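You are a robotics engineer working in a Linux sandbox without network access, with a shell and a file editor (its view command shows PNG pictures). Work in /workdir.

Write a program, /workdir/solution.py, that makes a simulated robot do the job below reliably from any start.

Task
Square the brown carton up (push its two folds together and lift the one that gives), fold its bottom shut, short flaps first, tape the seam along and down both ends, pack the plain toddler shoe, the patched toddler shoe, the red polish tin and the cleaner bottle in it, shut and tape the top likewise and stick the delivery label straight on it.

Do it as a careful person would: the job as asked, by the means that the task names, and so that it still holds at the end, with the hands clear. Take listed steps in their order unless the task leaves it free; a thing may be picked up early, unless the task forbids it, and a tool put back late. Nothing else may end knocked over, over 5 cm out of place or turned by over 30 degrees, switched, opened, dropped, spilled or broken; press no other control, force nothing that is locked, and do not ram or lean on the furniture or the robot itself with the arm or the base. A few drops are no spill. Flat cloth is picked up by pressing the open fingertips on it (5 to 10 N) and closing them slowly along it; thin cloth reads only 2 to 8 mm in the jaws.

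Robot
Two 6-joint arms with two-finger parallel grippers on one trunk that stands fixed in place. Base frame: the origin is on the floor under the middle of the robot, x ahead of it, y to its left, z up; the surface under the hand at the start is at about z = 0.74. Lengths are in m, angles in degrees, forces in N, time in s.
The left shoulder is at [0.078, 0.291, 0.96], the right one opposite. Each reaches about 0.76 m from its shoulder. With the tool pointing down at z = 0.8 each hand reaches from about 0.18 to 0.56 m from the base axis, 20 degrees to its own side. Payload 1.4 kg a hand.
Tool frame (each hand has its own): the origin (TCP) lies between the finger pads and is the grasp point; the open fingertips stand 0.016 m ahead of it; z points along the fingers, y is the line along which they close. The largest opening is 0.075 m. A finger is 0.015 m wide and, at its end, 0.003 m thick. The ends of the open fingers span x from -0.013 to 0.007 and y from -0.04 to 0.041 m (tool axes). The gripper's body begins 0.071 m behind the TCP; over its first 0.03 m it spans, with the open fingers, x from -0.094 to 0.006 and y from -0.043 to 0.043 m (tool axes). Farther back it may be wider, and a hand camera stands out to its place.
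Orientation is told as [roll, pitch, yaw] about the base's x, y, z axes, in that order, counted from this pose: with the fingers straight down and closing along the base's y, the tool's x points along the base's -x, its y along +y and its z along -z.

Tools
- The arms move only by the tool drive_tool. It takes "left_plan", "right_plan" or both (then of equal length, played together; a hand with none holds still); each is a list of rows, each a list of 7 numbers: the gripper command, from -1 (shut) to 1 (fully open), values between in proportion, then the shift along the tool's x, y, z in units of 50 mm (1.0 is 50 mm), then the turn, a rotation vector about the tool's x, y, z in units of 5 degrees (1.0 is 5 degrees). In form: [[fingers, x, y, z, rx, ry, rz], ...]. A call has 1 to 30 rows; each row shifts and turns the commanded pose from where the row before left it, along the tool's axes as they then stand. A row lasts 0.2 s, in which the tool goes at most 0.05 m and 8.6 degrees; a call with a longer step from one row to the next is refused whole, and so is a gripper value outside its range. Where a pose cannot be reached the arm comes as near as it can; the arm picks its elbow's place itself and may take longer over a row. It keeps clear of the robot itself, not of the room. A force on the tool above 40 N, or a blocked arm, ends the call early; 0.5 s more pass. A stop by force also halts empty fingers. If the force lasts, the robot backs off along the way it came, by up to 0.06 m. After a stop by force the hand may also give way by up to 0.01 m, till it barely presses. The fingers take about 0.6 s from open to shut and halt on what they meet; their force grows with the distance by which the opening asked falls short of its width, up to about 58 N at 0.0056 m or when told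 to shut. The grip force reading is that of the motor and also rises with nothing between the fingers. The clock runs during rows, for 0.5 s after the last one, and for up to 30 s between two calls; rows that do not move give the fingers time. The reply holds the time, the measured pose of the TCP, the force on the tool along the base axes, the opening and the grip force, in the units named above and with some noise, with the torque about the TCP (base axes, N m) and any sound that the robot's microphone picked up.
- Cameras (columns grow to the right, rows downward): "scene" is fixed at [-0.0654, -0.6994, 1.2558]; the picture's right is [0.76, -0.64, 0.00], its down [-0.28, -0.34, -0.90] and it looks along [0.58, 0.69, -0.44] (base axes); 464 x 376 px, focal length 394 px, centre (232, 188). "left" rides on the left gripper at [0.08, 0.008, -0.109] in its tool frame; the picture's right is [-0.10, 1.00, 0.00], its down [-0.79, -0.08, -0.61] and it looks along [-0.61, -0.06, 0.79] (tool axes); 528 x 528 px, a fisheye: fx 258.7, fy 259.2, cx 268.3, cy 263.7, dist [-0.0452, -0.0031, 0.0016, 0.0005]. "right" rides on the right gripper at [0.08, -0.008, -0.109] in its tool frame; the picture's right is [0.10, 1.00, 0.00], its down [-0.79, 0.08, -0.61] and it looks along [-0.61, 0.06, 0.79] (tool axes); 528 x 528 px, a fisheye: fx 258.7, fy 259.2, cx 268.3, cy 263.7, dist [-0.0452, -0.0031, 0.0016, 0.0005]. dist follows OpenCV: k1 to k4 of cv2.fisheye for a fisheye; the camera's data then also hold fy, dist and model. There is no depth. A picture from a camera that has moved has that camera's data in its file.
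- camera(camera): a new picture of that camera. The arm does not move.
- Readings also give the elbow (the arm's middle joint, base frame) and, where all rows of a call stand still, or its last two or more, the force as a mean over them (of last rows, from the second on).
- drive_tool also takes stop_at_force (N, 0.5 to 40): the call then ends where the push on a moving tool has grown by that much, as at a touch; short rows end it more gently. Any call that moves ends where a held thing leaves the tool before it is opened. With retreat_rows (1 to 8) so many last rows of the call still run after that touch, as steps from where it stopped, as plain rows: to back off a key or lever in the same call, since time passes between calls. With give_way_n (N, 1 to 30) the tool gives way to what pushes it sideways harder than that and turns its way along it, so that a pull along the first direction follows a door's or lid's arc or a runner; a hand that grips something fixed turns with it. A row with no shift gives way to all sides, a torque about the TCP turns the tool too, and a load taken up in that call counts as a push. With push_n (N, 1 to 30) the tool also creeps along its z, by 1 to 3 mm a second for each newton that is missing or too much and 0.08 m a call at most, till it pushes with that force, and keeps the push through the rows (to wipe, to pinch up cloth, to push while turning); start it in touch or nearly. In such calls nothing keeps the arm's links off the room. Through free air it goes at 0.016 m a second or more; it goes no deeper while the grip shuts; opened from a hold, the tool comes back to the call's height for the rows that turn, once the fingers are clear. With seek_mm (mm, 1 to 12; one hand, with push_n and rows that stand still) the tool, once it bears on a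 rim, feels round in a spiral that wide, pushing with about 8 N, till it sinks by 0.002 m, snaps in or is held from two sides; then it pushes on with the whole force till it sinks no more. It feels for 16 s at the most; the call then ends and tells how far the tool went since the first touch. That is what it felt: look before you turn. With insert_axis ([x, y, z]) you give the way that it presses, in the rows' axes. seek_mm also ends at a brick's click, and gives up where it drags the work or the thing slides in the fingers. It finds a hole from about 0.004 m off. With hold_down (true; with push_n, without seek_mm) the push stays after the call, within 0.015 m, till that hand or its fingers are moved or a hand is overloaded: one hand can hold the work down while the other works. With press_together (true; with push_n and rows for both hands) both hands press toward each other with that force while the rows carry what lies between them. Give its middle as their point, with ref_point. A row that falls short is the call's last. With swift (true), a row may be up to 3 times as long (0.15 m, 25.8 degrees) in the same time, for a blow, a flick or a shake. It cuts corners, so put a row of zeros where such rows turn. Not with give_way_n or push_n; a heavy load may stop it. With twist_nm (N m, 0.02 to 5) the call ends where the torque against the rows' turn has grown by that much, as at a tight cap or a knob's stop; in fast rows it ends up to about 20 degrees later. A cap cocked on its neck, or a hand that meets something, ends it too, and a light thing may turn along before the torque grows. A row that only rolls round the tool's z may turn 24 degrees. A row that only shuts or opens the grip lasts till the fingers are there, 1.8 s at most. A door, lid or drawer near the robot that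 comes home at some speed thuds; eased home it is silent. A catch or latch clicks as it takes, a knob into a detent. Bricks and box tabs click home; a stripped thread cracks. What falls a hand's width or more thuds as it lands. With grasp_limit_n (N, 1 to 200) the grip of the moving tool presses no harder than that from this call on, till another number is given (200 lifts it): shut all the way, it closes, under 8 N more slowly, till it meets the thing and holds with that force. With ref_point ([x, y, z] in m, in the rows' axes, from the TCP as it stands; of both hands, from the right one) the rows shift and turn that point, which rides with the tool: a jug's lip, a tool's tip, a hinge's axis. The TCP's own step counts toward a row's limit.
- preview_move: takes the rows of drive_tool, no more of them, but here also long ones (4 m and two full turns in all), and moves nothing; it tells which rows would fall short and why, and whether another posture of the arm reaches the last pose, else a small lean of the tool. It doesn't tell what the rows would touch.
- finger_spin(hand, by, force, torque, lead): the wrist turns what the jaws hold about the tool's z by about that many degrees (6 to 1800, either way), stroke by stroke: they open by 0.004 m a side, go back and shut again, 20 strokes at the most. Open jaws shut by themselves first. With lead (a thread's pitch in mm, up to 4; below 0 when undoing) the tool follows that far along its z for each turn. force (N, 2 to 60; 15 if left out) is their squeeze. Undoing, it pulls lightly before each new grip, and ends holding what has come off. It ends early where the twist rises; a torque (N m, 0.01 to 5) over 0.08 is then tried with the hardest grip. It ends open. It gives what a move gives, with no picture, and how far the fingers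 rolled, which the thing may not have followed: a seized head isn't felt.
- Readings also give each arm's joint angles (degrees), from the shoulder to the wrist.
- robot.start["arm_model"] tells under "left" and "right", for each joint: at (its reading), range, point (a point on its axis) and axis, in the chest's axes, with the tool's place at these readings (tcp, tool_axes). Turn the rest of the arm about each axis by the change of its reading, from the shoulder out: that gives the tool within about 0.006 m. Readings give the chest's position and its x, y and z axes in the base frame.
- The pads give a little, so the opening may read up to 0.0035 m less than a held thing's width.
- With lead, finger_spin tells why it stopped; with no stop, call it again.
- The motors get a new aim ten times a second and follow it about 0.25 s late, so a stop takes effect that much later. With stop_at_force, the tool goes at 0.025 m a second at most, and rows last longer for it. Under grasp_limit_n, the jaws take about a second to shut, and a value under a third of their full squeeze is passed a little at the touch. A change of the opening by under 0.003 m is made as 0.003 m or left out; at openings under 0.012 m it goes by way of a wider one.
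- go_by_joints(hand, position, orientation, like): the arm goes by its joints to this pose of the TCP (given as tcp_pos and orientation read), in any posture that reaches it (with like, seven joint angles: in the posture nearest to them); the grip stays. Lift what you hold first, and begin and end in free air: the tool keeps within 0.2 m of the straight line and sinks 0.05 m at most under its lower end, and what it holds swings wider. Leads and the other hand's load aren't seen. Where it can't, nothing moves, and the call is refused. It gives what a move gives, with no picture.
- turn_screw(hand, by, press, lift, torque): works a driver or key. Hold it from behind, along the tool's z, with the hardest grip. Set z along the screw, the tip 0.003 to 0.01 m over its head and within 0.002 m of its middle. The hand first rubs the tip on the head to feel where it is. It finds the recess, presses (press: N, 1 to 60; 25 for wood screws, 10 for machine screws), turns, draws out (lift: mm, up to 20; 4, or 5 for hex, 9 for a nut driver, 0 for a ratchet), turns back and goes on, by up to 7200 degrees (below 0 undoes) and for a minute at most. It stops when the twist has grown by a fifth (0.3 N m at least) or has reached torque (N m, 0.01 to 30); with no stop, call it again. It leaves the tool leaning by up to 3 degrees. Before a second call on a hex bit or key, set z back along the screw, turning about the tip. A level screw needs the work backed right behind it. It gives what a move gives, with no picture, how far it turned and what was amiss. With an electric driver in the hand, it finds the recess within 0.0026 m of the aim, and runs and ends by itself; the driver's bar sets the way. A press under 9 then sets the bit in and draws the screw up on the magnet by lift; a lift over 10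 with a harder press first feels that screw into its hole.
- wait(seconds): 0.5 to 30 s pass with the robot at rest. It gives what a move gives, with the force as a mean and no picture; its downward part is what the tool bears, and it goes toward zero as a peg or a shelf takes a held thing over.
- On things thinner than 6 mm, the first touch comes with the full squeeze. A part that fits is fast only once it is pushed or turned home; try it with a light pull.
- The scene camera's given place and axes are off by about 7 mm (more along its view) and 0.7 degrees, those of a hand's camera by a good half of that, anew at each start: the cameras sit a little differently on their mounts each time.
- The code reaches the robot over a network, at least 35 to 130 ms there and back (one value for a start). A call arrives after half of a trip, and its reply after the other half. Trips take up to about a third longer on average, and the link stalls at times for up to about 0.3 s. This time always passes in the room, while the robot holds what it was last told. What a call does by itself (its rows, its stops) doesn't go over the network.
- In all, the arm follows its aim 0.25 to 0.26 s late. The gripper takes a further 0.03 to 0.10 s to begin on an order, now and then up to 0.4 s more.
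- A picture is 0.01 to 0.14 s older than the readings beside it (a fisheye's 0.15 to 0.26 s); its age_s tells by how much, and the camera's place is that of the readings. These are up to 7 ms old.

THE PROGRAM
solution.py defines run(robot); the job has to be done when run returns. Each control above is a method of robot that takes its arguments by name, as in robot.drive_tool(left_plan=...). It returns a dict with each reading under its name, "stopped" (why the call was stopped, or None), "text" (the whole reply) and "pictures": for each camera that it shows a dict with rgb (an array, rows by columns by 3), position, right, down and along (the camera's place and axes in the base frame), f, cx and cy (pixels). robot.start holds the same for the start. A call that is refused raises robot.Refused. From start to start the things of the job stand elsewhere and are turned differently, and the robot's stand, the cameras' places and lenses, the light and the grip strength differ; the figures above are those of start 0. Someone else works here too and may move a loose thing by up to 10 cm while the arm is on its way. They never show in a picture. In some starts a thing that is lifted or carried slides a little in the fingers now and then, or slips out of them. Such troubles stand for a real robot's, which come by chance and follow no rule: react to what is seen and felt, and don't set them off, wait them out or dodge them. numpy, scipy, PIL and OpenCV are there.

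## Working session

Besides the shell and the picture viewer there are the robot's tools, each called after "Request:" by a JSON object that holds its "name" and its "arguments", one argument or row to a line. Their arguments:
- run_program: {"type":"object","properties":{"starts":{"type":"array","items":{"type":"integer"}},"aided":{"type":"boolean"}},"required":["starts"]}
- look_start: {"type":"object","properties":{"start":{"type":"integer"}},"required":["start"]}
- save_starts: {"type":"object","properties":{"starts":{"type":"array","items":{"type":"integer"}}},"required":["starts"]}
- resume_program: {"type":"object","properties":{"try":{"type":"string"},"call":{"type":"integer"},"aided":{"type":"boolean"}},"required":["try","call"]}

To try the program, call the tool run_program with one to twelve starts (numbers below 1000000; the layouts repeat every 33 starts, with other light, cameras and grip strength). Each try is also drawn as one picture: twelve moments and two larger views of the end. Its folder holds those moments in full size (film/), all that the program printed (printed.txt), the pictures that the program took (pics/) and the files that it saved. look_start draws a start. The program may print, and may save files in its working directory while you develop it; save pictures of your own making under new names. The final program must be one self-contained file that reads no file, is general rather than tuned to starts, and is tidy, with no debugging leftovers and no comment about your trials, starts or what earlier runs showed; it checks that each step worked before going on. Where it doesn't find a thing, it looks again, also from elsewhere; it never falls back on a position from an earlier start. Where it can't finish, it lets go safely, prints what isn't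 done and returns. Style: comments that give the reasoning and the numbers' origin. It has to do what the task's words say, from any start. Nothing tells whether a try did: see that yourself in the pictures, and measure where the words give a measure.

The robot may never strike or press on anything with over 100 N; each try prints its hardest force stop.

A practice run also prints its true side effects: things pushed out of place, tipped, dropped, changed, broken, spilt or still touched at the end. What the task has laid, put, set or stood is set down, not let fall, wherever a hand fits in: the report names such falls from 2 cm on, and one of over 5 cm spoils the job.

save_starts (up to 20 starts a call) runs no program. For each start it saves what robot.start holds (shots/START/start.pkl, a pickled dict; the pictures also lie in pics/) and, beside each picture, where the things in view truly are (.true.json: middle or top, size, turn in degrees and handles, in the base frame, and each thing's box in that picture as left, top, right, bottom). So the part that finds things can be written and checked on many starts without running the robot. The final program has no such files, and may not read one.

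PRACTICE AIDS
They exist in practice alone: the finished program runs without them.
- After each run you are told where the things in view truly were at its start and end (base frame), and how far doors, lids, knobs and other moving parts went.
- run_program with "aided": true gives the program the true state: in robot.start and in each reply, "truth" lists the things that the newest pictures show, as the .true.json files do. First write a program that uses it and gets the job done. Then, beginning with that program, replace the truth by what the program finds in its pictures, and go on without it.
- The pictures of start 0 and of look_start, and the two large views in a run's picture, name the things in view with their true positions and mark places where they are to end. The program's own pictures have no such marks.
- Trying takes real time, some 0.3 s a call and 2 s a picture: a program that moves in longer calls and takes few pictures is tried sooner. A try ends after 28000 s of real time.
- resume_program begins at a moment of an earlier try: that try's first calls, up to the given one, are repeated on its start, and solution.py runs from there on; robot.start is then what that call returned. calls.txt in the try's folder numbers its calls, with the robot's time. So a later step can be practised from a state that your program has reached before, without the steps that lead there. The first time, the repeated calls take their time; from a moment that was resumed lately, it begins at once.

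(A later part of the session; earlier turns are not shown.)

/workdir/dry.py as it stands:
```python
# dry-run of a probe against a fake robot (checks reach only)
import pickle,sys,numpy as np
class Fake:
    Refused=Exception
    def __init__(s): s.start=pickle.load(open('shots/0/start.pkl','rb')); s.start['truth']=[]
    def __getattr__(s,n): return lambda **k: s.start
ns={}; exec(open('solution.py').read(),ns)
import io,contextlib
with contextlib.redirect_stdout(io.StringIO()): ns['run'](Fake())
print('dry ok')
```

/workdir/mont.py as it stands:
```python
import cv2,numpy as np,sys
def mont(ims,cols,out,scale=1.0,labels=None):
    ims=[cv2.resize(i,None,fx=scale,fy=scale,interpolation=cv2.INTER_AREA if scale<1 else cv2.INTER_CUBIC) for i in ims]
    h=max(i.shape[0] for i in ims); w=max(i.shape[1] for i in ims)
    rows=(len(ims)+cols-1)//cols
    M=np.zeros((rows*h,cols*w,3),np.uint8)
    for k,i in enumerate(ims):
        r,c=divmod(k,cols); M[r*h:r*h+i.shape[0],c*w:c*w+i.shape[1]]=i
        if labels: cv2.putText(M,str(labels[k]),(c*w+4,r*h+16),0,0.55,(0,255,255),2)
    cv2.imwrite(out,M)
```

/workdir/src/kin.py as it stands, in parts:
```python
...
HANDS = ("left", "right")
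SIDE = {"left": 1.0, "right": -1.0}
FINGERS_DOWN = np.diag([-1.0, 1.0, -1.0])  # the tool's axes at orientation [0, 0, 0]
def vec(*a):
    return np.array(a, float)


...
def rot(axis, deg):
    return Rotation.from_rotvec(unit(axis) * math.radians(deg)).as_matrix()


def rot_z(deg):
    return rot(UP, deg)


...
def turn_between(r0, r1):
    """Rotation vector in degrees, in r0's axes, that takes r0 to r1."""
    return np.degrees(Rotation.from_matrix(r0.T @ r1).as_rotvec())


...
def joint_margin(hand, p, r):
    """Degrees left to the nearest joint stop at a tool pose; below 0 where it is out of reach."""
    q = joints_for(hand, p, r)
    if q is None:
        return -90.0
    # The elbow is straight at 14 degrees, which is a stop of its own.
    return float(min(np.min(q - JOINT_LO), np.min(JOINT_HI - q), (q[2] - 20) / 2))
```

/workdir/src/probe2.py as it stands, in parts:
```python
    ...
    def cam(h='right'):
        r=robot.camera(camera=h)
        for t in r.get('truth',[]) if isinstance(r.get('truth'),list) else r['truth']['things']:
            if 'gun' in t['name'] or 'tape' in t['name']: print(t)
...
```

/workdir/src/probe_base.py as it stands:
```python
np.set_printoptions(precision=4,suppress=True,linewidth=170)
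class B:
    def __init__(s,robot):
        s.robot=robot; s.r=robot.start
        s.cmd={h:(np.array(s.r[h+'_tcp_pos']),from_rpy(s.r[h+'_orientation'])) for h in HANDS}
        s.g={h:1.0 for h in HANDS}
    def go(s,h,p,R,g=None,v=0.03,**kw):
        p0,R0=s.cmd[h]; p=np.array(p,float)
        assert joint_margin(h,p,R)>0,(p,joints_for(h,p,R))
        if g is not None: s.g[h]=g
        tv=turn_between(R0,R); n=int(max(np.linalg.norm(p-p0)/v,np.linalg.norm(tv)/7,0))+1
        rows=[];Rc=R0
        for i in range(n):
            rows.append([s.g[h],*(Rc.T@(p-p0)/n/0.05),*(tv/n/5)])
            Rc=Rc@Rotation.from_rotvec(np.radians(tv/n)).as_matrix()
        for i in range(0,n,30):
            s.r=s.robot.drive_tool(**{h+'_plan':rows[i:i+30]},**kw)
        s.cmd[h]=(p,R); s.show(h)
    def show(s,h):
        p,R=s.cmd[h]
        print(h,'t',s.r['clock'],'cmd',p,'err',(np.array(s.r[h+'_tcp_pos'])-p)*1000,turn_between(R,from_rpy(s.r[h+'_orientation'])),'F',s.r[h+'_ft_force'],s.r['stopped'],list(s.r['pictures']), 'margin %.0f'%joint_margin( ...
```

View /workdir/v/m1.png

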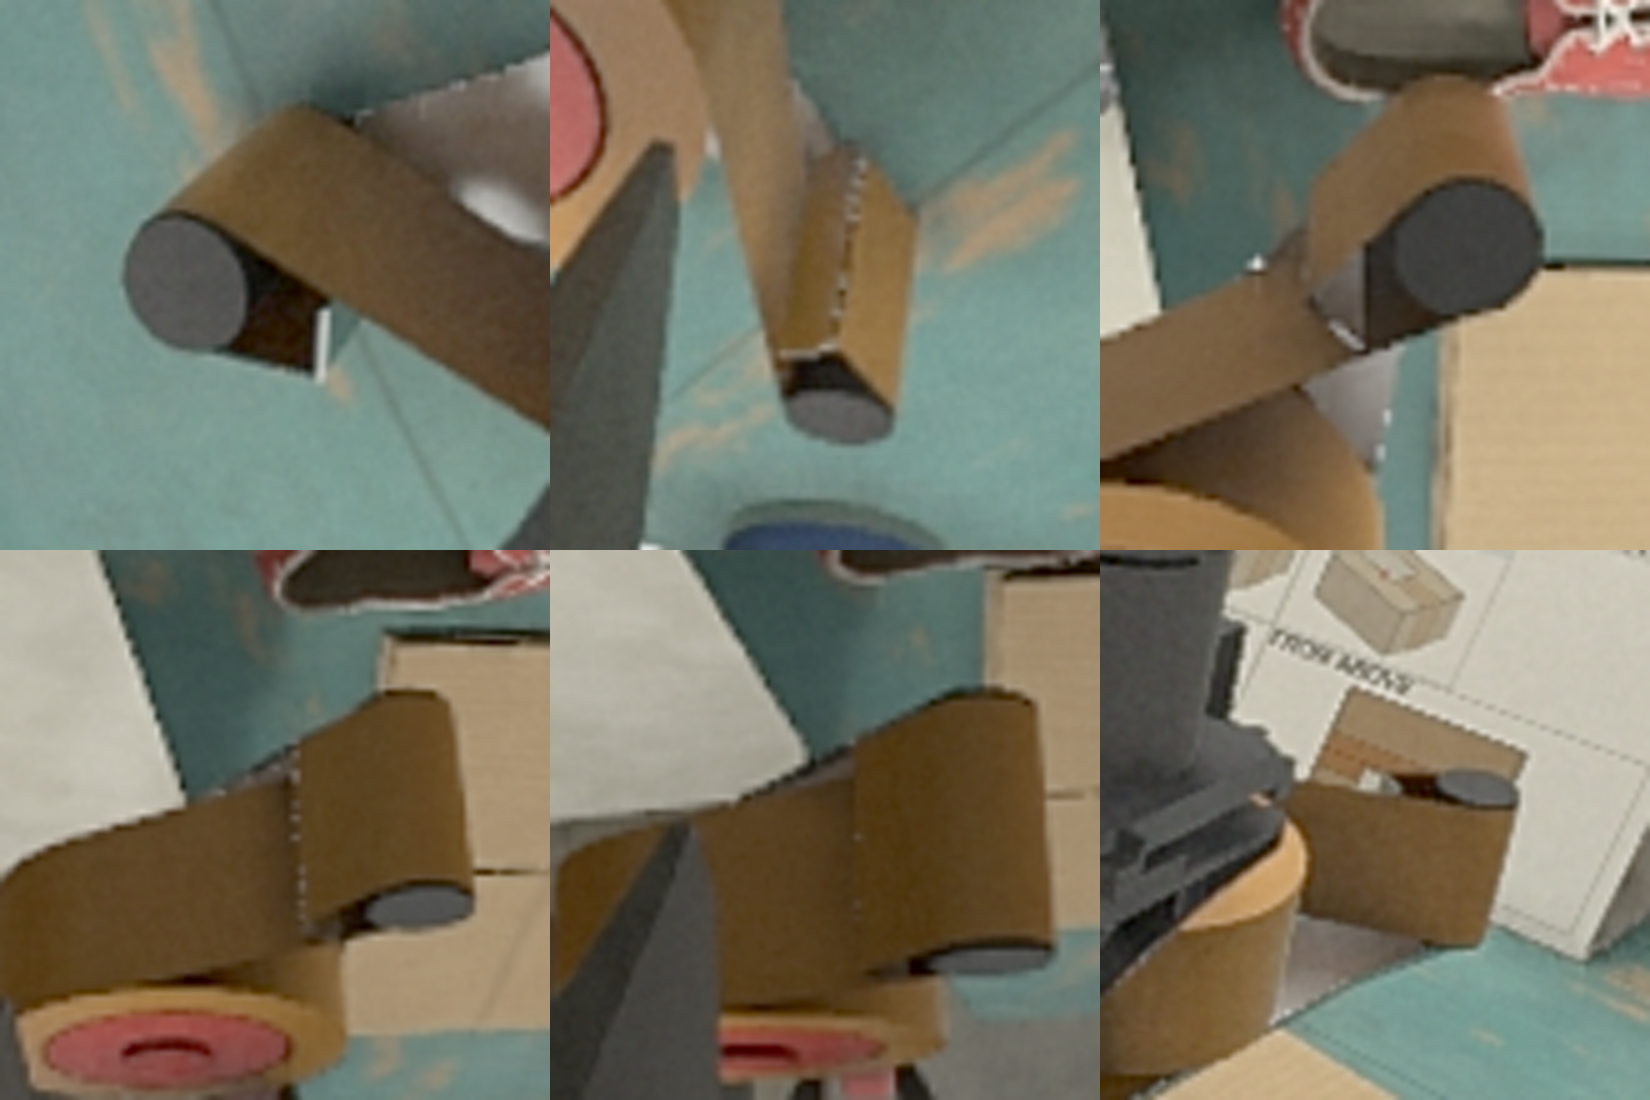

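```bash
cd /workdir; cat > src/cam.py <<'E'


class Picture:
    """A picture with its camera's lens and pose: maps between pixels and places."""

    def __init__(self, data):
        self.rgb = np.asarray(data["rgb"])
        self.p = np.array(data["position"], float)
        u, _, vt = np.linalg.svd(np.column_stack([data["right"], data["down"], data["along"]]))
        self.r = u @ vt
        self.f = vec(data["f"], data.get("fy", data["f"]))
        self.c = vec(data["cx"], data["cy"]) - 0.5
        self.k = np.array(data["dist"], float) if data.get("model") == "fisheye" else None

    def _bend(self, t):
        return t * (1 + sum(k * t ** (2 * i + 2) for i, k in enumerate(self.k)))

    def pixels(self, points):
        q = (np.asarray(points, float) - self.p) @ self.r
        if self.k is None:
            return q[..., :2] / np.maximum(q[..., 2:], 1e-6) * self.f + self.c
        out = np.maximum(np.linalg.norm(q[..., :2], axis=-1, keepdims=True), 1e-12)
        return q[..., :2] / out * self._bend(np.minimum(np.arctan2(out, q[..., 2:]), 1.6)) * self.f + self.c

    def rays(self, pixels):
        q = (np.asarray(pixels, float) - self.c) / self.f
        if self.k is None:
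            d = np.concatenate([q, np.ones_like(q[..., :1])], axis=-1)
            return d / np.linalg.norm(d, axis=-1, keepdims=True) @ self.r.T
        out = np.maximum(np.linalg.norm(q, axis=-1, keepdims=True), 1e-12)
        grid = np.linspace(0, 1.6, 400)
        t = np.interp(out, self._bend(grid), grid)
        return np.concatenate([q / out * np.sin(t), np.cos(t)], axis=-1) @ self.r.T

    def on_level(self, pixels, z):
        d = self.rays(pixels)
        return self.p + d * (z - self.p[2]) / np.minimum(d[..., 2:], -1e-3)
E
cat > vlib.py <<'E'
import json,cv2,numpy as np
exec(open('/workdir/src/kin.py').read()+open('/workdir/src/cam.py').read())
np.set_printoptions(precision=4,suppress=True,linewidth=170)
def load(path):
    d=json.load(open(path[:-4]+'.json')); d['rgb']=cv2.imread(path)[:,:,::-1].copy(); return Picture(d)
def ortho(pic,z,x0,x1,y0,y1,res=0.001):
    # x up, y left
    X,Y=np.meshgrid(np.arange(x1,x0,-res),np.arange(y1,y0,-res),indexing='ij')
    px=pic.pixels(np.stack([X,Y,np.full_like(X,z)],-1)).astype('float32')
    return cv2.remap(pic.rgb,px[...,0],px[...,1],cv2.INTER_CUBIC)[:,:,::-1].copy()
E
python3 - <<'E'
from vlib import *
for s in range(12):
  for c in ['left','right','scene']:
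    p=load(f'shots/{s}/pics/000_{c}.png'); T=json.load(open(f'shots/{s}/pics/000_{c}.true.json'))['things']
    o=[]
    for t in T:
        if 'box' in t and t['name'] in('red polish tin','cleaner bottle','plain toddler shoe','patched toddler shoe'):
            b=t['box']; o.append(np.round(vec((b[0]+b[2])/2,(b[1]+b[3])/2)-p.pixels(t['centre']),1).tolist())
    print(s,c,o)
E
```

```text
0 left [[2.8, -1.3], [4.4, -1.6], [3.4, 3.3], [5.4, 5.2]]
0 right [[9.4, 3.9], [13.2, 0.3], [8.2, 13.8], [3.8, 6.6]]
0 scene [[-2.0, -1.4], [-3.8, -1.6], [-3.2, -5.6], [-3.2, -4.5]]
1 left [[-14.1, 2.2], [1.5, -4.0], [-3.7, 2.5], [-6.2, 1.2]]
1 right [[-8.7, -3.6], [-5.9, -7.3], [-2.9, -3.5]]
1 scene [[-0.2, -1.3], [-0.1, 2.6], [0.4, -1.2], [0.6, -0.6]]
2 left [[-12.7, 0.7], [-5.1, 2.4], [-4.4, -3.8], [3.0, 1.9]]
2 right [[-0.4, -2.0], [9.8, -9.7], [6.9, 2.8]]
2 scene [[5.1, -0.9], [4.7, -2.9], [5.4, -4.8], [5.5, -3.4]]
3 left [[-2.0, 6.8], [-1.7, 2.1], [-8.9, 5.7]]
3 right [[-8.1, -7.1], [-8.4, -8.2], [-4.7, -0.8]]
3 scene [[9.2, 0.3], [8.8, 2.8], [8.8, -1.2], [8.3, -1.2]]
4 left [[3.2, -1.9], [0.9, -5.3], [3.4, 3.9], [-3.3, -3.1]]
4 right [[-7.2, -7.7], [-5.8, -6.6], [-4.2, -0.7], [-8.9, -1.0]]
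4 scene [[-9.1, 6.4], [-9.4, 6.2], [-8.2, 1.3], [-7.7, 4.3]]
5 left [[-12.4, -4.4], [-2.7, -0.2], [11.0, 9.2], [-1.2, -7.0]]
5 right [[2.8, 11.7], [5.7, 8.6], [12.7, 8.3], [5.3, 14.9]]
5 scene [[-7.5, 9.3], [-4.3, 5.6]]
6 left [[-4.4, -11.7], [-3.9, -3.9], [-1.0, -0.1], [1.3, -0.9]]
6 right [[-9.5, -9.3], [-10.7, -13.4], [-4.9, -4.4]]
6 scene [[-3.6, 3.9], [-5.7, 7.7], [-2.9, 3.6], [-2.4, 3.4]]
7 left [[-11.2, 4.5], [0.2, 1.8], [-9.5, -2.0], [-8.1, -0.4]]
7 right [[-13.0, -3.6], [-10.0, 0.9], [-15.2, 3.2]]
7 scene [[-9.4, 3.6], [-10.5, 2.2], [-8.8, -1.0], [-8.9, -0.3]]
8 left [[3.4, -9.4], [-0.4, -7.6], [3.2, -9.1], [4.3, -4.0]]
8 right [[-5.6, -18.5], [-6.0, -26.6], [-2.5, -15.4], [-1.0, -15.0]]
8 scene [[2.1, 3.3], [2.3, 3.8], [2.7, 2.4], [1.7, 2.6]]
9 left [[35.8, -0.8], [15.1, -4.4]]
9 right [[9.1, 1.2], [13.3, -2.5]]
9 scene [[1.3, 5.2], [-0.6, 5.2], [0.8, 1.3], [0.4, 1.4]]
10 left [[-9.9, 9.5], [-10.4, 10.7], [-8.7, 19.1], [-7.1, 18.6]]
10 right [[-7.8, -15.6], [-5.8, -16.6], [-4.1, -7.6], [-5.5, -8.1]]
10 scene [[3.5, 0.0], [2.8, -0.8], [2.2, -1.3], [2.3, -1.3]]
11 left [[-21.5, -1.9], [-17.4, 6.5], [-14.9, 17.5], [-13.9, 16.4]]
11 right [[1.7, -21.2], [1.8, -21.0], [-5.6, -19.8]]
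11 scene [[-2.0, 1.2], [-2.5, 0.2], [-1.6, -2.0], [-2.1, -1.8]]
```

```bash
cd /workdir
cat > src/probe3.py <<'E'
import pickle
def run(robot):
    b=B(robot); D=FINGERS_DOWN; rng=np.random.default_rng(1); log=[]
    def cam(h):
        r=robot.camera(camera=h); log.append((h,r,b.r))
    cam('scene')
    for h in HANDS:
        s=SIDE[h]; o='right' if h=='left' else 'left'
        b.go(o,[0.25,-s*0.4,0.98],D)
        cam(h)
        n=0
        while n<22:
            p=vec(rng.uniform(0.28,0.55),s*rng.uniform(-0.15,0.4)-0.05,rng.uniform(0.89,1.0))
            a=rng.uniform(0,360)
            R=rot([math.cos(math.radians(a)),math.sin(math.radians(a)),0],rng.uniform(0,40))@rot_z(rng.uniform(-130,130))@D
            p0,R0=b.cmd[h]; tv=np.radians(turn_between(R0,R))
            if R[0,2]<-0.2: continue
            if min(joint_margin(h,p0+(p-p0)*t,R0@Rotation.from_rotvec(tv*t).as_matrix()) for t in np.linspace(0.05,1,20))<4: continue
            if (R@vec(-0.61,0,0.79))[2]>-0.55: continue
            b.go(h,p,R,v=0.045); cam(h); n+=1
        b.go(h,[0.25,s*0.4,0.98],D)
    cam('scene')
    pickle.dump((robot.start,log),open('calib.pkl','wb'))
E
cat src/kin.py src/probe_base.py src/probe3.py > solution.py; python3 dry.py; rm calib.pkl
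```

```text
dry ok
```

Request:
{"name": "run_program", "arguments": {
  "starts": [0,8,11],
  "aided": true
}}

```text
start 0: the program ran to its end; ended at 144 s after 96 calls; force stops 0; side effects: none; picture: runs/006_start0/film.png
truly, at the start (base frame, m): plain toddler shoe middle [0.385, 0.166, 0.761], turned -88.0 degrees; brown carton inside top [0.426, -0.129, 0.828], turned -95.0 degrees; patched toddler shoe middle [0.385, 0.074, 0.761], turned -91.0 degrees; red polish tin middle [0.431, 0.267, 0.752], turned 167.0 degrees; cleaner bottle middle [0.687, 0.007, 0.784], turned 69.0 degrees; delivery label middle [0.565, 0.185, 0.815], turned -90.0 degrees; brown carton left bottom flap middle [0.384, -0.089, 0.749], turned to 0.0 degrees (shut 90.0, open 0.0); brown carton front bottom flap middle [0.377, -0.124, 0.742], turned to 0.0 degrees (shut 90.0, open 0.0); brown carton left wall middle [0.479, -0.098, 0.749], turned to 2.0 degrees (shut 90.0, open 0.0); brown carton back bottom flap middle [0.361, -0.293, 0.752], turned to 0.0 degrees (shut 90.0, open 0.0); brown carton right bottom flap middle [0.362, -0.328, 0.745], turned to -0.0 degrees (shut 90.0, open 0.0); label feeder middle [0.591, 0.185, 0.777], turned -90.0 degrees; brown carton back wall middle [0.459, -0.302, 0.752], turned to 178.0 degrees (shut 90.0, open 0.0); brown carton left top flap middle [0.573, -0.107, 0.749], turned to 0.0 degrees (shut 90.0, open 0.0); brown carton right wall middle [0.456, -0.337, 0.745], turned to 2.0 degrees (shut 90.0, open 0.0); brown carton front top flap middle [0.574, -0.142, 0.742], turned to 0.0 degrees (shut 90.0, open 0.0)
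truly, at the end (base frame, m): brown carton middle [0.475, -0.133, 0.742], turned -95.0 degrees; plain toddler shoe middle [0.385, 0.166, 0.761], turned -88.0 degrees; brown carton inside top [0.426, -0.129, 0.828], turned -95.0 degrees; patched toddler shoe middle [0.385, 0.074, 0.761], turned -91.0 degrees; red polish tin middle [0.431, 0.267, 0.752], turned 167.0 degrees; cleaner bottle middle [0.687, 0.007, 0.784], turned 69.0 degrees; delivery label middle [0.565, 0.185, 0.815], turned -90.0 degrees; brown carton right bottom flap middle [0.362, -0.328, 0.745], turned to -0.0 degrees (shut 90.0, open 0.0); brown carton back bottom flap middle [0.361, -0.293, 0.752], turned to 0.0 degrees (shut 90.0, open 0.0); brown carton right wall middle [0.456, -0.337, 0.745], turned to 2.0 degrees (shut 90.0, open 0.0); brown carton back wall middle [0.459, -0.302, 0.752], turned to 178.0 degrees (shut 90.0, open 0.0); red tape gun middle [0.469, -0.541, 0.769], turned 10.0 degrees; brown carton front bottom flap middle [0.377, -0.124, 0.742], turned to 0.0 degrees (shut 90.0, open 0.0); brown carton right top flap middle [0.551, -0.346, 0.745], turned to -0.0 degrees (shut 90.0, open 0.0); brown carton back top flap middle [0.558, -0.312, 0.752], turned to 0.0 degrees (shut 90.0, open 0.0); brown carton left bottom flap middle [0.384, -0.089, 0.749], turned to 0.0 degrees (shut 90.0, open 0.0)
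truly, parts that move: brown carton left bottom flap turns from 90 (shut) to 0 (open) degrees: 0 at the start, 0 to 0 on the way, 0 at the end; brown carton front bottom flap turns from 90 (shut) to 0 (open) degrees: 0 at the start, 0 to 0 on the way, 0 at the end; brown carton left wall turns from 90 (shut) to 0 (open) degrees: 2 at the start, 2 to 2 on the way, 2 at the end; brown carton back bottom flap turns from 90 (shut) to 0 (open) degrees: 0 at the start, 0 to 0 on the way, 0 at the end; brown carton right bottom flap turns from 90 (shut) to 0 (open) degrees: -0 at the start, -0 to -0 on the way, -0 at the end; brown carton back wall turns from 90 (shut) to 0 (open) degrees: 178 at the start, 178 to 178 on the way, 178 at the end; brown carton left top flap turns from 90 (shut) to 0 (open) degrees: 0 at the start, 0 to 0 on the way, 0 at the end; brown carton right wall turns from 90 (shut) to 0 (open) degrees: 2 at the start, 2 to 2 on the way, 2 at the end
5105  0.2406  0.2085] F [3.1, -0.3, 1.3] None [] margin 31
right t 86.0 cmd [ 0.336  -0.2089  0.9756] err [-1.919   0.9989 -0.4599] [ 0.3611 -0.4242 -0.0467] F [2.6, -1.9, 1.2] None [] margin 27
right t 88.1 cmd [ 0.3279 -0.3524  0.923 ] err [-0.0553  2.8521  0.1619] [0.1373 0.1667 0.1791] F [2.5, 0.2, 0.8] None [] margin 38
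right t 93.5 cmd [0.3274 0.061  0.8982] err [-0.5144 -0.1773 -0.5882] [ 0.414  -0.0359  0.3993] F [-5.0, -7.8, -1.1] None [] margin 10
right t 98.9 cmd [ 0.3077 -0.1882  0.9842] err [ 1.6408 -0.1421  0.2391] [ 0.1036 -0.0864 -0.6009] F [-1.1, -0.9, -1.3] None [] margin 12
right t 100.5 cmd [ 0.3978 -0.3439  0.9158] err [-1.7826  3.7649 -0.4109] [ 0.6168 -0.1064 -0.0134] F [-3.8, 1.7, -0.4] None [] margin 49
right t 104.8 cmd [ 0.3159 -0.1657  0.9294] err [-1.7846  2.2431  0.1054] [-0.2727 -0.0926  0.2123] F [-3.1, -2.5, -1.0] None [] margin 15
right t 106.8 cmd [ 0.3967 -0.3878  0.9819] err [ 1.1523 -0.6872  1.5756] [-0.0103  0.4282  0.0269] F [-4.1, 2.3, -2.0] None [] margin 11
right t 110.8 cmd [ 0.3963 -0.0533  0.9617] err [-1.1879  1.4305 -0.7075] [ 0.4533  0.3828 -0.1407] F [4.8, 0.4, 0.6] None [] margin 36
right t 115.9 cmd [ 0.3416 -0.3244  0.9676] err [-0.5886  1.805  -0.2641] [-0.5611  0.1444  0.4697] F [3.0, 0.4, 1.7] None [] margin 20
right t 116.9 cmd [ 0.3651 -0.2958  0.8939] err [-0.0009  0.4685  0.1142] [ 0.0097 -0.2168 -0.4084] F [0.7, -0.9, 1.5] None [] margin 30
right t 118.7 cmd [ 0.2826 -0.0798  0.9924] err [-0.3221  1.6472 -4.0296] [-0.3843 -0.1732 -0.3679] F [-2.2, -4.2, -1.8] None [] margin 23
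right t 122.6 cmd [ 0.363  -0.0911  0.911 ] err [-0.0417 -0.5204  0.0474] [ 0.4459  0.0616 -0.1987] F [1.3, 0.9, 0.5] None [] margin 46
right t 126.0 cmd [ 0.3091 -0.3043  0.9275] err [-1.0804  1.524   0.0664] [-0.2506  0.2486  0.3751] F [1.6, 1.4, 0.6] None [] margin 23
right t 127.8 cmd [ 0.2815 -0.1813  0.9699] err [-0.1919 -0.8665 -0.2947] [-0.6469  0.148  -0.0985] F [0.4, 1.4, 1.5] None [] margin 38
right t 133.0 cmd [ 0.4072 -0.2783  0.9273] err [-0.523  -0.1788 -0.3822] [ 0.5907 -0.3852 -0.3301] F [1.3, -0.6, 1.1] None [] margin 38
right t 136.3 cmd [ 0.3609 -0.1577  0.959 ] err [-0.0129  3.1877  0.2804] [0.026  0.0148 0.2949] F [-3.7, -2.2, -0.8] None [] margin 19
right t 140.3 cmd [ 0.4312 -0.2736  0.9251] err [-0.3596  0.2416 -0.6377] [ 0.3107 -0.4275 -0.3041] F [2.0, -0.3, -0.1] None [] margin 33
right t 143.7 cmd [ 0.25 -0.4   0.98] err [1.9 1.2 0.7] [ 0.1009 -0.1996  0.5002] F [3.1, 0.3, 1.5] None [] margin 12

start 8: the program ran to its end; ended at 153 s after 96 calls; force stops 0; side effects: none; picture: runs/006_start8/film.png
truly, at the start (base frame, m): plain toddler shoe middle [0.439, 0.116, 0.761], turned 84.0 degrees; brown carton inside top [0.451, -0.216, 0.828], turned -85.0 degrees; patched toddler shoe middle [0.449, -0.005, 0.761], turned 106.0 degrees; red polish tin middle [0.44, 0.25, 0.752], turned 178.0 degrees; cleaner bottle middle [0.695, -0.108, 0.784], turned 86.0 degrees; delivery label middle [0.642, 0.147, 0.815], turned -90.0 degrees; brown carton left bottom flap middle [0.403, -0.185, 0.749], turned to 0.0 degrees (shut 90.0, open 0.0); brown carton front bottom flap middle [0.402, -0.22, 0.742], turned to 0.0 degrees (shut 90.0, open 0.0); brown carton left wall middle [0.497, -0.176, 0.749], turned to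 2.0 degrees (shut 90.0, open 0.0); brown carton back bottom flap middle [0.418, -0.389, 0.752], turned to 0.0 degrees (shut 90.0, open 0.0); brown carton right bottom flap middle [0.425, -0.424, 0.745], turned to -0.0 degrees (shut 90.0, open 0.0); brown carton left top flap middle [0.592, -0.167, 0.749], turned to 0.0 degrees (shut 90.0, open 0.0); brown carton back wall middle [0.516, -0.38, 0.752], turned to 178.0 degrees (shut 90.0, open 0.0); brown carton front top flap middle [0.599, -0.202, 0.742], turned to 0.0 degrees (shut 90.0, open 0.0); brown carton right wall middle [0.52, -0.415, 0.745], turned to 2.0 degrees (shut 90.0, open 0.0)
truly, at the end (base frame, m): brown carton middle [0.501, -0.211, 0.742], turned -85.0 degrees; plain toddler shoe middle [0.439, 0.116, 0.761], turned 84.0 degrees; brown carton inside top [0.451, -0.216, 0.828], turned -85.0 degrees; patched toddler shoe middle [0.449, -0.005, 0.761], turned 106.0 degrees; red polish tin middle [0.44, 0.25, 0.752], turned 178.0 degrees; cleaner bottle middle [0.695, -0.108, 0.784], turned 86.0 degrees; delivery label middle [0.642, 0.147, 0.815], turned -90.0 degrees; brown carton back bottom flap middle [0.418, -0.389, 0.752], turned to 0.0 degrees (shut 90.0, open 0.0); brown carton right bottom flap middle [0.425, -0.424, 0.745], turned to -0.0 degrees (shut 90.0, open 0.0); brown carton front bottom flap middle [0.402, -0.22, 0.742], turned to 0.0 degrees (shut 90.0, open 0.0); brown carton back wall middle [0.516, -0.38, 0.752], turned to 178.0 degrees (shut 90.0, open 0.0); brown carton left bottom flap middle [0.403, -0.185, 0.749], turned to 0.0 degrees (shut 90.0, open 0.0); brown carton right wall middle [0.52, -0.415, 0.745], turned to 2.0 degrees (shut 90.0, open 0.0); brown carton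 left wall middle [0.497, -0.176, 0.749], turned to 2.0 degrees (shut 90.0, open 0.0); red tape gun middle [0.529, -0.593, 0.769], turned 12.0 degrees; brown carton back top flap middle [0.615, -0.371, 0.752], turned to 0.0 degrees (shut 90.0, open 0.0)
truly, parts that move: brown carton left bottom flap turns from 90 (shut) to 0 (open) degrees: 0 at the start, 0 to 0 on the way, 0 at the end; brown carton front bottom flap turns from 90 (shut) to 0 (open) degrees: 0 at the start, 0 to 0 on the way, 0 at the end; brown carton left wall turns from 90 (shut) to 0 (open) degrees: 2 at the start, 2 to 2 on the way, 2 at the end; brown carton back bottom flap turns from 90 (shut) to 0 (open) degrees: 0 at the start, 0 to 0 on the way, 0 at the end; brown carton right bottom flap turns from 90 (shut) to 0 (open) degrees: -0 at the start, -0 to -0 on the way, -0 at the end; brown carton left top flap turns from 90 (shut) to 0 (open) degrees: 0 at the start, 0 to 0 on the way, 0 at the end; brown carton back wall turns from 90 (shut) to 0 (open) degrees: 178 at the start, 178 to 178 on the way, 178 at the end; brown carton front top flap turns from 90 (shut) to 0 (open) degrees: 0 at the start, 0 to 0 on the way, 0 at the end
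-0.7431] [-0.0295  0.1969 -0.0109] F [-1.2, -0.8, -1.0] None [] margin 31
right t 91.0 cmd [ 0.336  -0.2089  0.9756] err [-0.319  -1.2011 -1.2599] [ 0.2612 -0.6186 -0.0942] F [2.2, -0.9, 1.1] None [] margin 27
right t 93.3 cmd [ 0.3279 -0.3524  0.923 ] err [ 0.0447  1.5521 -0.2381] [0.1167 0.4773 0.1231] F [0.3, 0.8, 2.1] None [] margin 38
right t 98.8 cmd [0.3274 0.061  0.8982] err [ 0.4856  0.6227 -0.4882] [0.2972 0.0718 0.1026] F [-4.3, -6.6, -1.5] None [] margin 10
right t 104.5 cmd [ 0.3077 -0.1882  0.9842] err [ 0.7408  2.1579 -0.7609] [ 0.1045 -0.1853 -0.2006] F [1.8, 1.7, 1.5] None [] margin 12
right t 106.3 cmd [ 0.3978 -0.3439  0.9158] err [-1.1826  1.0649 -1.1109] [ 0.5784 -0.0132  0.2508] F [-3.2, 1.8, 0.1] None [] margin 49
right t 110.9 cmd [ 0.3159 -0.1657  0.9294] err [-0.2846  1.1431 -0.7946] [-0.4584 -0.2232  0.159 ] F [-2.6, -2.7, -0.3] None [] margin 15
right t 113.2 cmd [ 0.3967 -0.3878  0.9819] err [-0.2477  1.0128 -0.3244] [0.0897 0.1284 0.0164] F [-4.5, 1.8, -2.1] None [] margin 11
right t 117.4 cmd [ 0.3963 -0.0533  0.9617] err [-0.8879  1.1305 -0.8075] [ 0.6851  0.425  -0.2261] F [2.6, 0.0, 0.3] None [] margin 36
right t 122.7 cmd [ 0.3416 -0.3244  0.9676] err [-0.7886  2.205  -0.0641] [-0.3665 -0.062   0.3856] F [3.3, 0.0, 1.6] None [] margin 20
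right t 124.0 cmd [ 0.3651 -0.2958  0.8939] err [-1.0009  1.5685  1.4142] [-0.4771 -0.2182 -0.0096] F [0.7, -0.7, 1.6] None [] margin 30
right t 126.0 cmd [ 0.2826 -0.0798  0.9924] err [-1.2221  1.8472 -0.7296] [-0.4734 -0.218  -0.1494] F [-2.0, -3.4, -2.3] None [] margin 23
right t 130.0 cmd [ 0.363  -0.0911  0.911 ] err [ 0.7583  0.2796 -0.6526] [ 0.6457 -0.0238 -0.2514] F [-1.2, -0.2, 1.6] None [] margin 46
right t 133.6 cmd [ 0.3091 -0.3043  0.9275] err [0.9196 1.424  0.0664] [0.0497 0.1496 0.3706] F [2.9, 0.2, 1.2] None [] margin 23
right t 135.6 cmd [ 0.2815 -0.1813  0.9699] err [-0.8919  1.5335 -0.6947] [-0.3354 -0.1224 -0.1819] F [2.3, 1.9, 1.7] None [] margin 38
right t 141.0 cmd [ 0.4072 -0.2783  0.9273] err [-0.723   0.2212  0.0178] [ 0.545  -0.3173 -0.0594] F [1.8, 0.3, 1.6] None [] margin 38
right t 144.4 cmd [ 0.3609 -0.1577  0.959 ] err [-0.0129  2.1877 -0.6196] [-0.0635 -0.1732  0.4159] F [3.9, 1.3, 1.1] None [] margin 19
right t 148.6 cmd [ 0.4312 -0.2736  0.9251] err [-1.0596  0.3416 -1.4377] [ 0.3377 -0.6079  0.0599] F [3.1, -0.3, 1.1] None [] margin 33
right t 152.3 cmd [ 0.25 -0.4   0.98] err [1.9 1.7 0.6] [ 0.1007 -0.1997  0.4002] F [1.1, 1.1, 1.0] None [] margin 12

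start 11: the program ran to its end; ended at 148 s after 96 calls; force stops 0; side effects: none; picture: runs/006_start11/film.png
truly, at the start (base frame, m): plain toddler shoe middle [0.418, 0.232, 0.761], turned -57.0 degrees; brown carton inside top [0.435, -0.189, 0.828], turned -104.0 degrees; patched toddler shoe middle [0.401, 0.076, 0.761], turned -87.0 degrees; red polish tin middle [0.701, 0.036, 0.752], turned 1.0 degrees; cleaner bottle middle [0.57, -0.019, 0.784], turned 56.0 degrees; delivery label middle [0.579, 0.157, 0.815], turned -68.0 degrees; brown carton left bottom flap middle [0.4, -0.145, 0.749], turned to 0.0 degrees (shut 90.0, open 0.0); brown carton front bottom flap middle [0.388, -0.178, 0.742], turned to 0.0 degrees (shut 90.0, open 0.0); brown carton back bottom flap middle [0.348, -0.343, 0.752], turned to 0.0 degrees (shut 90.0, open 0.0); brown carton left wall middle [0.492, -0.167, 0.749], turned to 2.0 degrees (shut 90.0, open 0.0); brown carton right bottom flap middle [0.343, -0.378, 0.745], turned to -0.0 degrees (shut 90.0, open 0.0); brown carton back wall middle [0.444, -0.366, 0.752], turned to 178.0 degrees (shut 90.0, open 0.0); brown carton right wall middle [0.436, -0.4, 0.745], turned to 2.0 degrees (shut 90.0, open 0.0); brown carton left top flap middle [0.584, -0.189, 0.749], turned to 0.0 degrees (shut 90.0, open 0.0); brown carton front top flap middle [0.58, -0.224, 0.742], turned to 0.0 degrees (shut 90.0, open 0.0); label feeder middle [0.603, 0.166, 0.777], turned -68.0 degrees
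truly, at the end (base frame, m): brown carton middle [0.484, -0.201, 0.742], turned -104.0 degrees; plain toddler shoe middle [0.418, 0.232, 0.761], turned -57.0 degrees; brown carton inside top [0.435, -0.189, 0.828], turned -104.0 degrees; patched toddler shoe middle [0.401, 0.076, 0.761], turned -87.0 degrees; red polish tin middle [0.701, 0.036, 0.752], turned 1.0 degrees; cleaner bottle middle [0.57, -0.019, 0.784], turned 56.0 degrees; delivery label middle [0.579, 0.157, 0.815], turned -68.0 degrees; brown carton right bottom flap middle [0.343, -0.378, 0.745], turned to -0.0 degrees (shut 90.0, open 0.0); brown carton back bottom flap middle [0.348, -0.343, 0.752], turned to 0.0 degrees (shut 90.0, open 0.0); brown carton right wall middle [0.436, -0.4, 0.745], turned to 2.0 degrees (shut 90.0, open 0.0); brown carton back wall middle [0.444, -0.366, 0.752], turned to 178.0 degrees (shut 90.0, open 0.0); brown carton front bottom flap middle [0.388, -0.178, 0.742], turned to 0.0 degrees (shut 90.0, open 0.0); red tape gun middle [0.457, -0.6, 0.769], turned 3.0 degrees; brown carton back top flap middle [0.54, -0.389, 0.752], turned to 0.0 degrees (shut 90.0, open 0.0); brown carton left bottom flap middle [0.4, -0.145, 0.749], turned to 0.0 degrees (shut 90.0, open 0.0); brown carton left wall middle [0.492, -0.167, 0.749], turned to 2.0 degrees (shut 90.0, open 0.0)
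truly, parts that move: brown carton left bottom flap turns from 90 (shut) to 0 (open) degrees: 0 at the start, 0 to 0 on the way, 0 at the end; brown carton front bottom flap turns from 90 (shut) to 0 (open) degrees: 0 at the start, 0 to 0 on the way, 0 at the end; brown carton back bottom flap turns from 90 (shut) to 0 (open) degrees: 0 at the start, 0 to 0 on the way, 0 at the end; brown carton left wall turns from 90 (shut) to 0 (open) degrees: 2 at the start, 2 to 2 on the way, 2 at the end; brown carton right bottom flap turns from 90 (shut) to 0 (open) degrees: -0 at the start, -0 to -0 on the way, -0 at the end; brown carton back wall turns from 90 (shut) to 0 (open) degrees: 178 at the start, 178 to 178 on the way, 178 at the end; brown carton right wall turns from 90 (shut) to 0 (open) degrees: 2 at the start, 2 to 2 on the way, 2 at the end; brown carton left top flap turns from 90 (shut) to 0 (open) degrees: 0 at the start, 0 to 0 on the way, 0 at the end
.4431] [-0.1102  0.1627  0.2694] F [1.3, -0.1, 2.5] None [] margin 31
right t 88.3 cmd [ 0.336  -0.2089  0.9756] err [ 1.481   0.5989 -1.5599] [ 0.3144 -0.5014 -0.1529] F [2.9, -1.9, 0.0] None [] margin 27
right t 90.5 cmd [ 0.3279 -0.3524  0.923 ] err [-0.0553  2.7521  0.5619] [0.1169 0.1801 0.0821] F [0.9, -0.9, 1.0] None [] margin 38
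right t 96.2 cmd [0.3274 0.061  0.8982] err [ 0.2856 -0.2773 -0.4882] [0.4971 0.172  0.105 ] F [-4.8, -7.6, -2.9] None [] margin 10
right t 101.7 cmd [ 0.3077 -0.1882  0.9842] err [1.4408 3.0579 0.3391] [-0.1959  0.0152 -0.6011] F [0.1, 1.1, 0.4] None [] margin 12
right t 103.4 cmd [ 0.3978 -0.3439  0.9158] err [-3.0826  4.0649  1.0891] [ 0.7604 -0.4154  0.1638] F [-3.2, 1.7, -1.0] None [] margin 49
right t 107.8 cmd [ 0.3159 -0.1657  0.9294] err [-0.6846  2.0431 -1.5946] [-0.2585 -0.1306  0.1209] F [1.3, 2.1, 0.6] None [] margin 15
right t 109.9 cmd [ 0.3967 -0.3878  0.9819] err [0.0523 1.9128 1.6756] [0.2197 0.5251 0.1248] F [-4.6, 1.9, -1.9] None [] margin 11
right t 114.0 cmd [ 0.3963 -0.0533  0.9617] err [ 0.0121  1.0305 -0.0075] [ 0.5533  0.3827 -0.141 ] F [-0.7, -0.8, -0.9] None [] margin 36
right t 119.1 cmd [ 0.3416 -0.3244  0.9676] err [0.1114 1.405  0.4359] [-0.5729  0.0294  0.2783] F [4.1, 0.4, 1.3] None [] margin 20
right t 120.2 cmd [ 0.3651 -0.2958  0.8939] err [-0.4009 -0.6315 -0.8858] [-0.4803 -0.1174 -0.1087] F [-4.8, -1.3, -0.8] None [] margin 30
right t 122.2 cmd [ 0.2826 -0.0798  0.9924] err [-1.6221  0.3472  1.0704] [-0.3731 -0.0249 -0.2009] F [-1.6, -3.0, -2.1] None [] margin 23
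right t 126.1 cmd [ 0.363  -0.0911  0.911 ] err [-0.8417 -0.0204  0.9474] [ 0.6408 -0.0563 -0.3889] F [1.2, 0.8, 1.3] None [] margin 46
right t 129.8 cmd [ 0.3091 -0.3043  0.9275] err [2.3196 1.024  1.4664] [-0.0588  0.2532  0.2751] F [2.2, 0.7, -0.2] None [] margin 23
right t 131.8 cmd [ 0.2815 -0.1813  0.9699] err [ 0.4081  1.2335 -1.5947] [-0.3167  0.0028 -0.5868] F [-0.8, -2.6, -1.0] None [] margin 38
right t 137.1 cmd [ 0.4072 -0.2783  0.9273] err [-1.823   0.3212  0.0178] [ 0.4131 -0.5033 -0.519 ] F [-0.6, 0.0, 0.9] None [] margin 38
right t 140.4 cmd [ 0.3609 -0.1577  0.959 ] err [ 0.4871  1.6877 -0.6196] [-0.2832 -0.295   0.2286] F [-4.0, -0.7, -2.3] None [] margin 19
right t 144.6 cmd [ 0.4312 -0.2736  0.9251] err [-0.4596  0.4416 -1.2377] [ 0.429  -0.4072 -0.3999] F [3.3, 0.3, 1.0] None [] margin 33
right t 148.1 cmd [ 0.25 -0.4   0.98] err [ 2.5  1.1 -1.7] [ 0.001 -0.3    0.4  ] F [2.7, -0.1, 1.3] None [] margin 12
```

```bash
cd /workdir; ls runs/006_start0 | head; python3 - <<'E'
from vlib import *
from mont import *
import pickle
st,log=pickle.load(open('runs/006_start8/calib.pkl','rb'))
print(log[1][1].keys()); print(log[2][2].keys())
ims=[ortho(Picture(r['pictures'][h]),0.74,0.2,0.9,-0.8,0.5,0.002) for h,r,_ in log[1::8]]
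mont(ims,3,'v/m1.png',1)
E
```

```text
calib.pkl
calls.txt
film
film.png
pics
printed.txt
solution.py
dict_keys(['stopped', 'text', 'taken', 'truth', 'pictures'])
dict_keys(['stopped', 'text', 'clock', 'left_tcp_pos', 'left_orientation', 'left_ft_force', 'left_ft_torque', 'left_opening', 'left_grasp_force', 'left_joint angles', 'left_elbow', 'right_tcp_pos', 'right_orientation', 'right_ft_force', 'right_ft_torque', 'right_opening', 'right_grasp_force', 'right_joint angles', 'right_elbow', "left joints allow a turn about the tool's z of", 'chest position', 'chest axes', 'truth', 'pictures'])
```

View /workdir/v/m1.png

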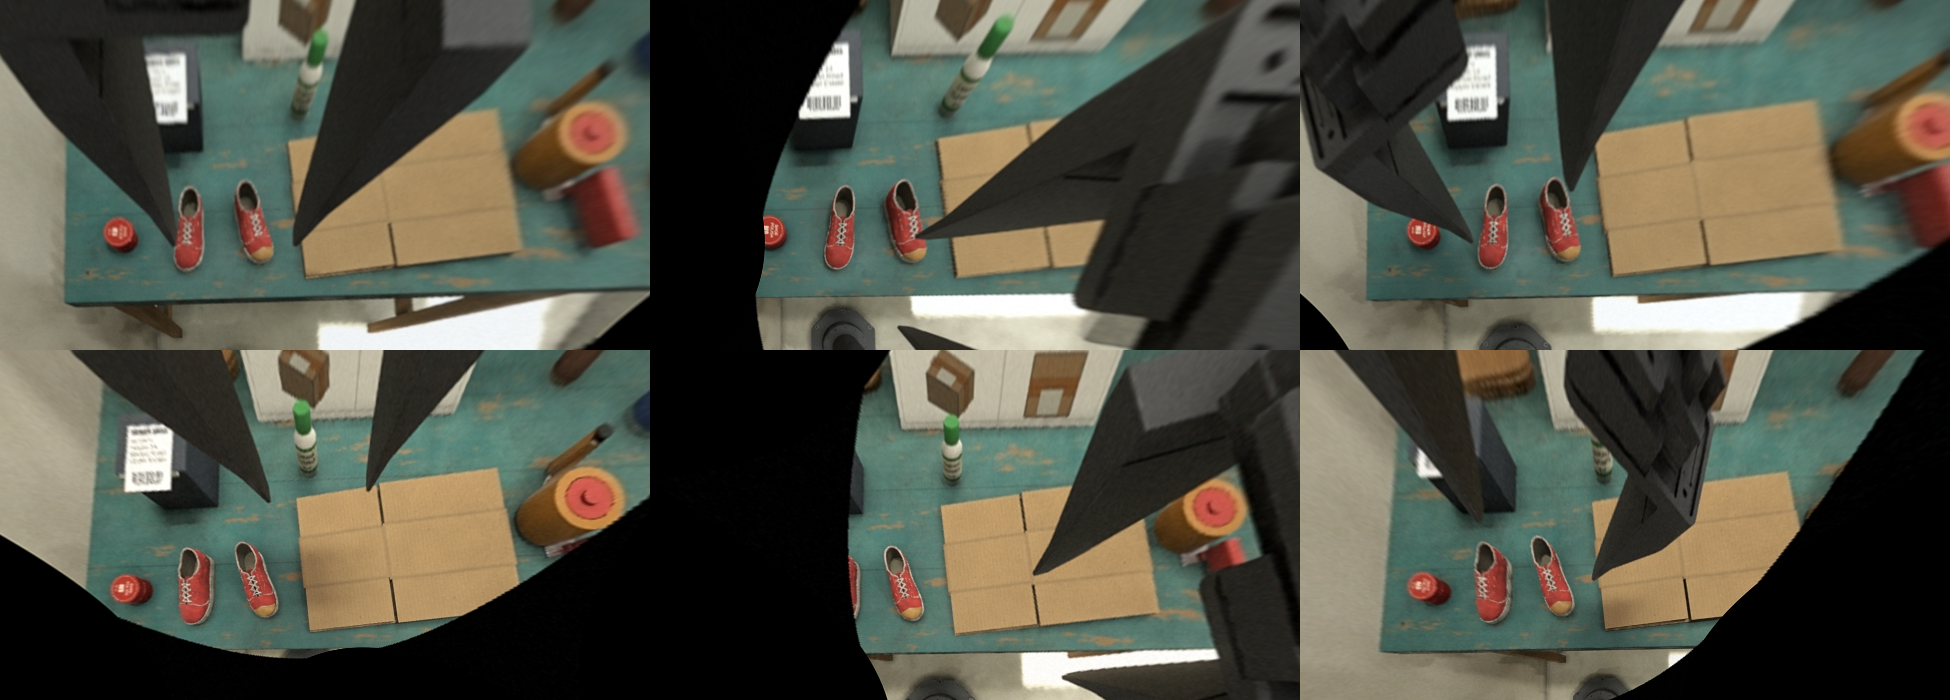

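```bash
cd /workdir; cat > ba0.py <<'E'
from vlib import *
import pickle,sys,time
from scipy.optimize import least_squares
from scipy.sparse import lil_matrix
X0,X1,Y0,Y1,RES=0.15,0.95,-0.85,0.55,0.001
def feats(pic):
    o=ortho(pic,0.74,X0,X1,Y0,Y1,RES)[:,:,::-1].astype('float32')+1
    ch=(o[...,0]-o[...,1])/(o[...,0]+o[...,1])
    teal=((ch<-0.12)&(o[...,2]>o[...,0])&(o[...,1]>35)).astype('uint8')
    tab=cv2.morphologyEx(teal,cv2.MORPH_CLOSE,np.ones((25,25)))
    tab=cv2.erode(tab,np.ones((15,15)))
    g=np.clip((cv2.GaussianBlur(ch,(0,0),1.0)+0.4)*400,0,255).astype('uint8')
    sift=cv2.SIFT_create(contrastThreshold=0.012,edgeThreshold=20)
    kp=sift.detect(g,tab)
    seen=set();k2=[]
    for k in kp:
        if k.pt in seen or k.size>16: continue
        seen.add(k.pt);k.angle=0;k2.append(k)
    if len(k2)<3: return np.zeros((0,3)),None
    kp,de=sift.compute(g,k2)
    P=np.array([[X1-k.pt[1]*RES,Y1-k.pt[0]*RES,0.74] for k in kp])
    return P,de
def matches(pics):
    F=[feats(p) for p in pics]; M=[]
    print([len(f[0]) for f in F])
    for i in range(len(pics)):
        for j in range(i):
            if len(F[i][0])<8 or len(F[j][0])<8: continue
            a,b=F[i],F[j]
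            d=np.sqrt(np.maximum((a[1]**2).sum(1)[:,None]+(b[1]**2).sum(1)[None]-2*a[1]@b[1].T,0))
            d[np.linalg.norm(a[0][:,None]-b[0][None],axis=2)>0.1]=1e4
            k=d.argmin(1); s=np.sort(d,1); ok=(s[:,0]<0.8*s[:,1])&(s[:,0]<250)
            if ok.sum()<8: continue
            A,Bq=a[0][ok],b[0][k[ok]]
            H,inl=cv2.findHomography(A[:,:2],Bq[:,:2],cv2.RANSAC,0.002)
            if H is None or inl.sum()<8: continue
            inl=inl.ravel()>0
            idx=np.nonzero(inl)[0]
            if len(idx)>25: idx=np.random.default_rng(0).choice(idx,25,replace=False)
            for n in idx: M.append((i,j,*((A[n]-pics[i].p)@pics[i].r),*((Bq[n]-pics[j].p)@pics[j].r)))
    return np.array(M)
if __name__=='__main__':
  for s in [0,8,11]:
    st,log=pickle.load(open(f'runs/006_start{s}/calib.pkl','rb'))
    L=[(h,Picture(r['pictures'][h]),q) for h,r,q in log[:-1]]
    t=time.time();M=matches([l[1] for l in L]); print(len(M),np.bincount(M[:,:2].astype(int).ravel()),time.time()-t)
    pickle.dump(M,open(f'v/M{s}.pkl','wb'))
E
python3 ba0.py
```

```text
[204, 258, 209, 235, 213, 213, 277, 211, 216, 179, 265, 120, 151, 235, 248, 245, 215, 260, 205, 202, 178, 201, 187, 289, 185, 334, 330, 326, 180, 352, 374, 111, 226, 189, 197, 361, 240, 358, 169, 123, 221, 289, 135, 183, 243, 345, 152]
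20683 [ 767  955  656  887 1075  713  994  683  888  974  410  788  982  909 1073 1059  488 1066 1000  755  984 1055 1036  961  800  913 1073 1020  609  455  995  551  848
  991  758 1030  746 1089  868  847 1021  990  872  970  957 1038  767] 16.52339243888855
[202, 130, 137, 143, 138, 146, 158, 177, 133, 126, 146, 103, 107, 197, 169, 171, 169, 138, 138, 129, 106, 116, 128, 191, 176, 295, 279, 201, 177, 308, 390, 107, 217, 109, 116, 253, 182, 320, 100, 90, 229, 217, 89, 149, 251, 368, 135]
18826 [ 562  882  636  775  968  739  829  694  697  916  332  794  832  872  925  996  419  949  985  643  857  919  928  818  563 1004 1037  978  608  282 1032  518  853
  952  690  883  710 1020  675  631  968  976  706  948  915 1036  700] 18.713395357131958
[152, 228, 218, 207, 259, 197, 290, 227, 238, 233, 278, 207, 172, 236, 300, 291, 220, 271, 271, 161, 256, 278, 254, 242, 180, 322, 452, 304, 130, 307, 411, 102, 260, 194, 104, 341, 300, 366, 158, 84, 267, 308, 139, 174, 197, 338, 112]
17194 [530 884 833 820 914 643 934 629 852 869 439 796 782 795 833 848 551 946 954 572 904 844 923 812 447 768 941 915 228 258 841 245 815 875 342 877 410 987 552 509 891 873
 671 797 818 877 544] 18.488681316375732
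```

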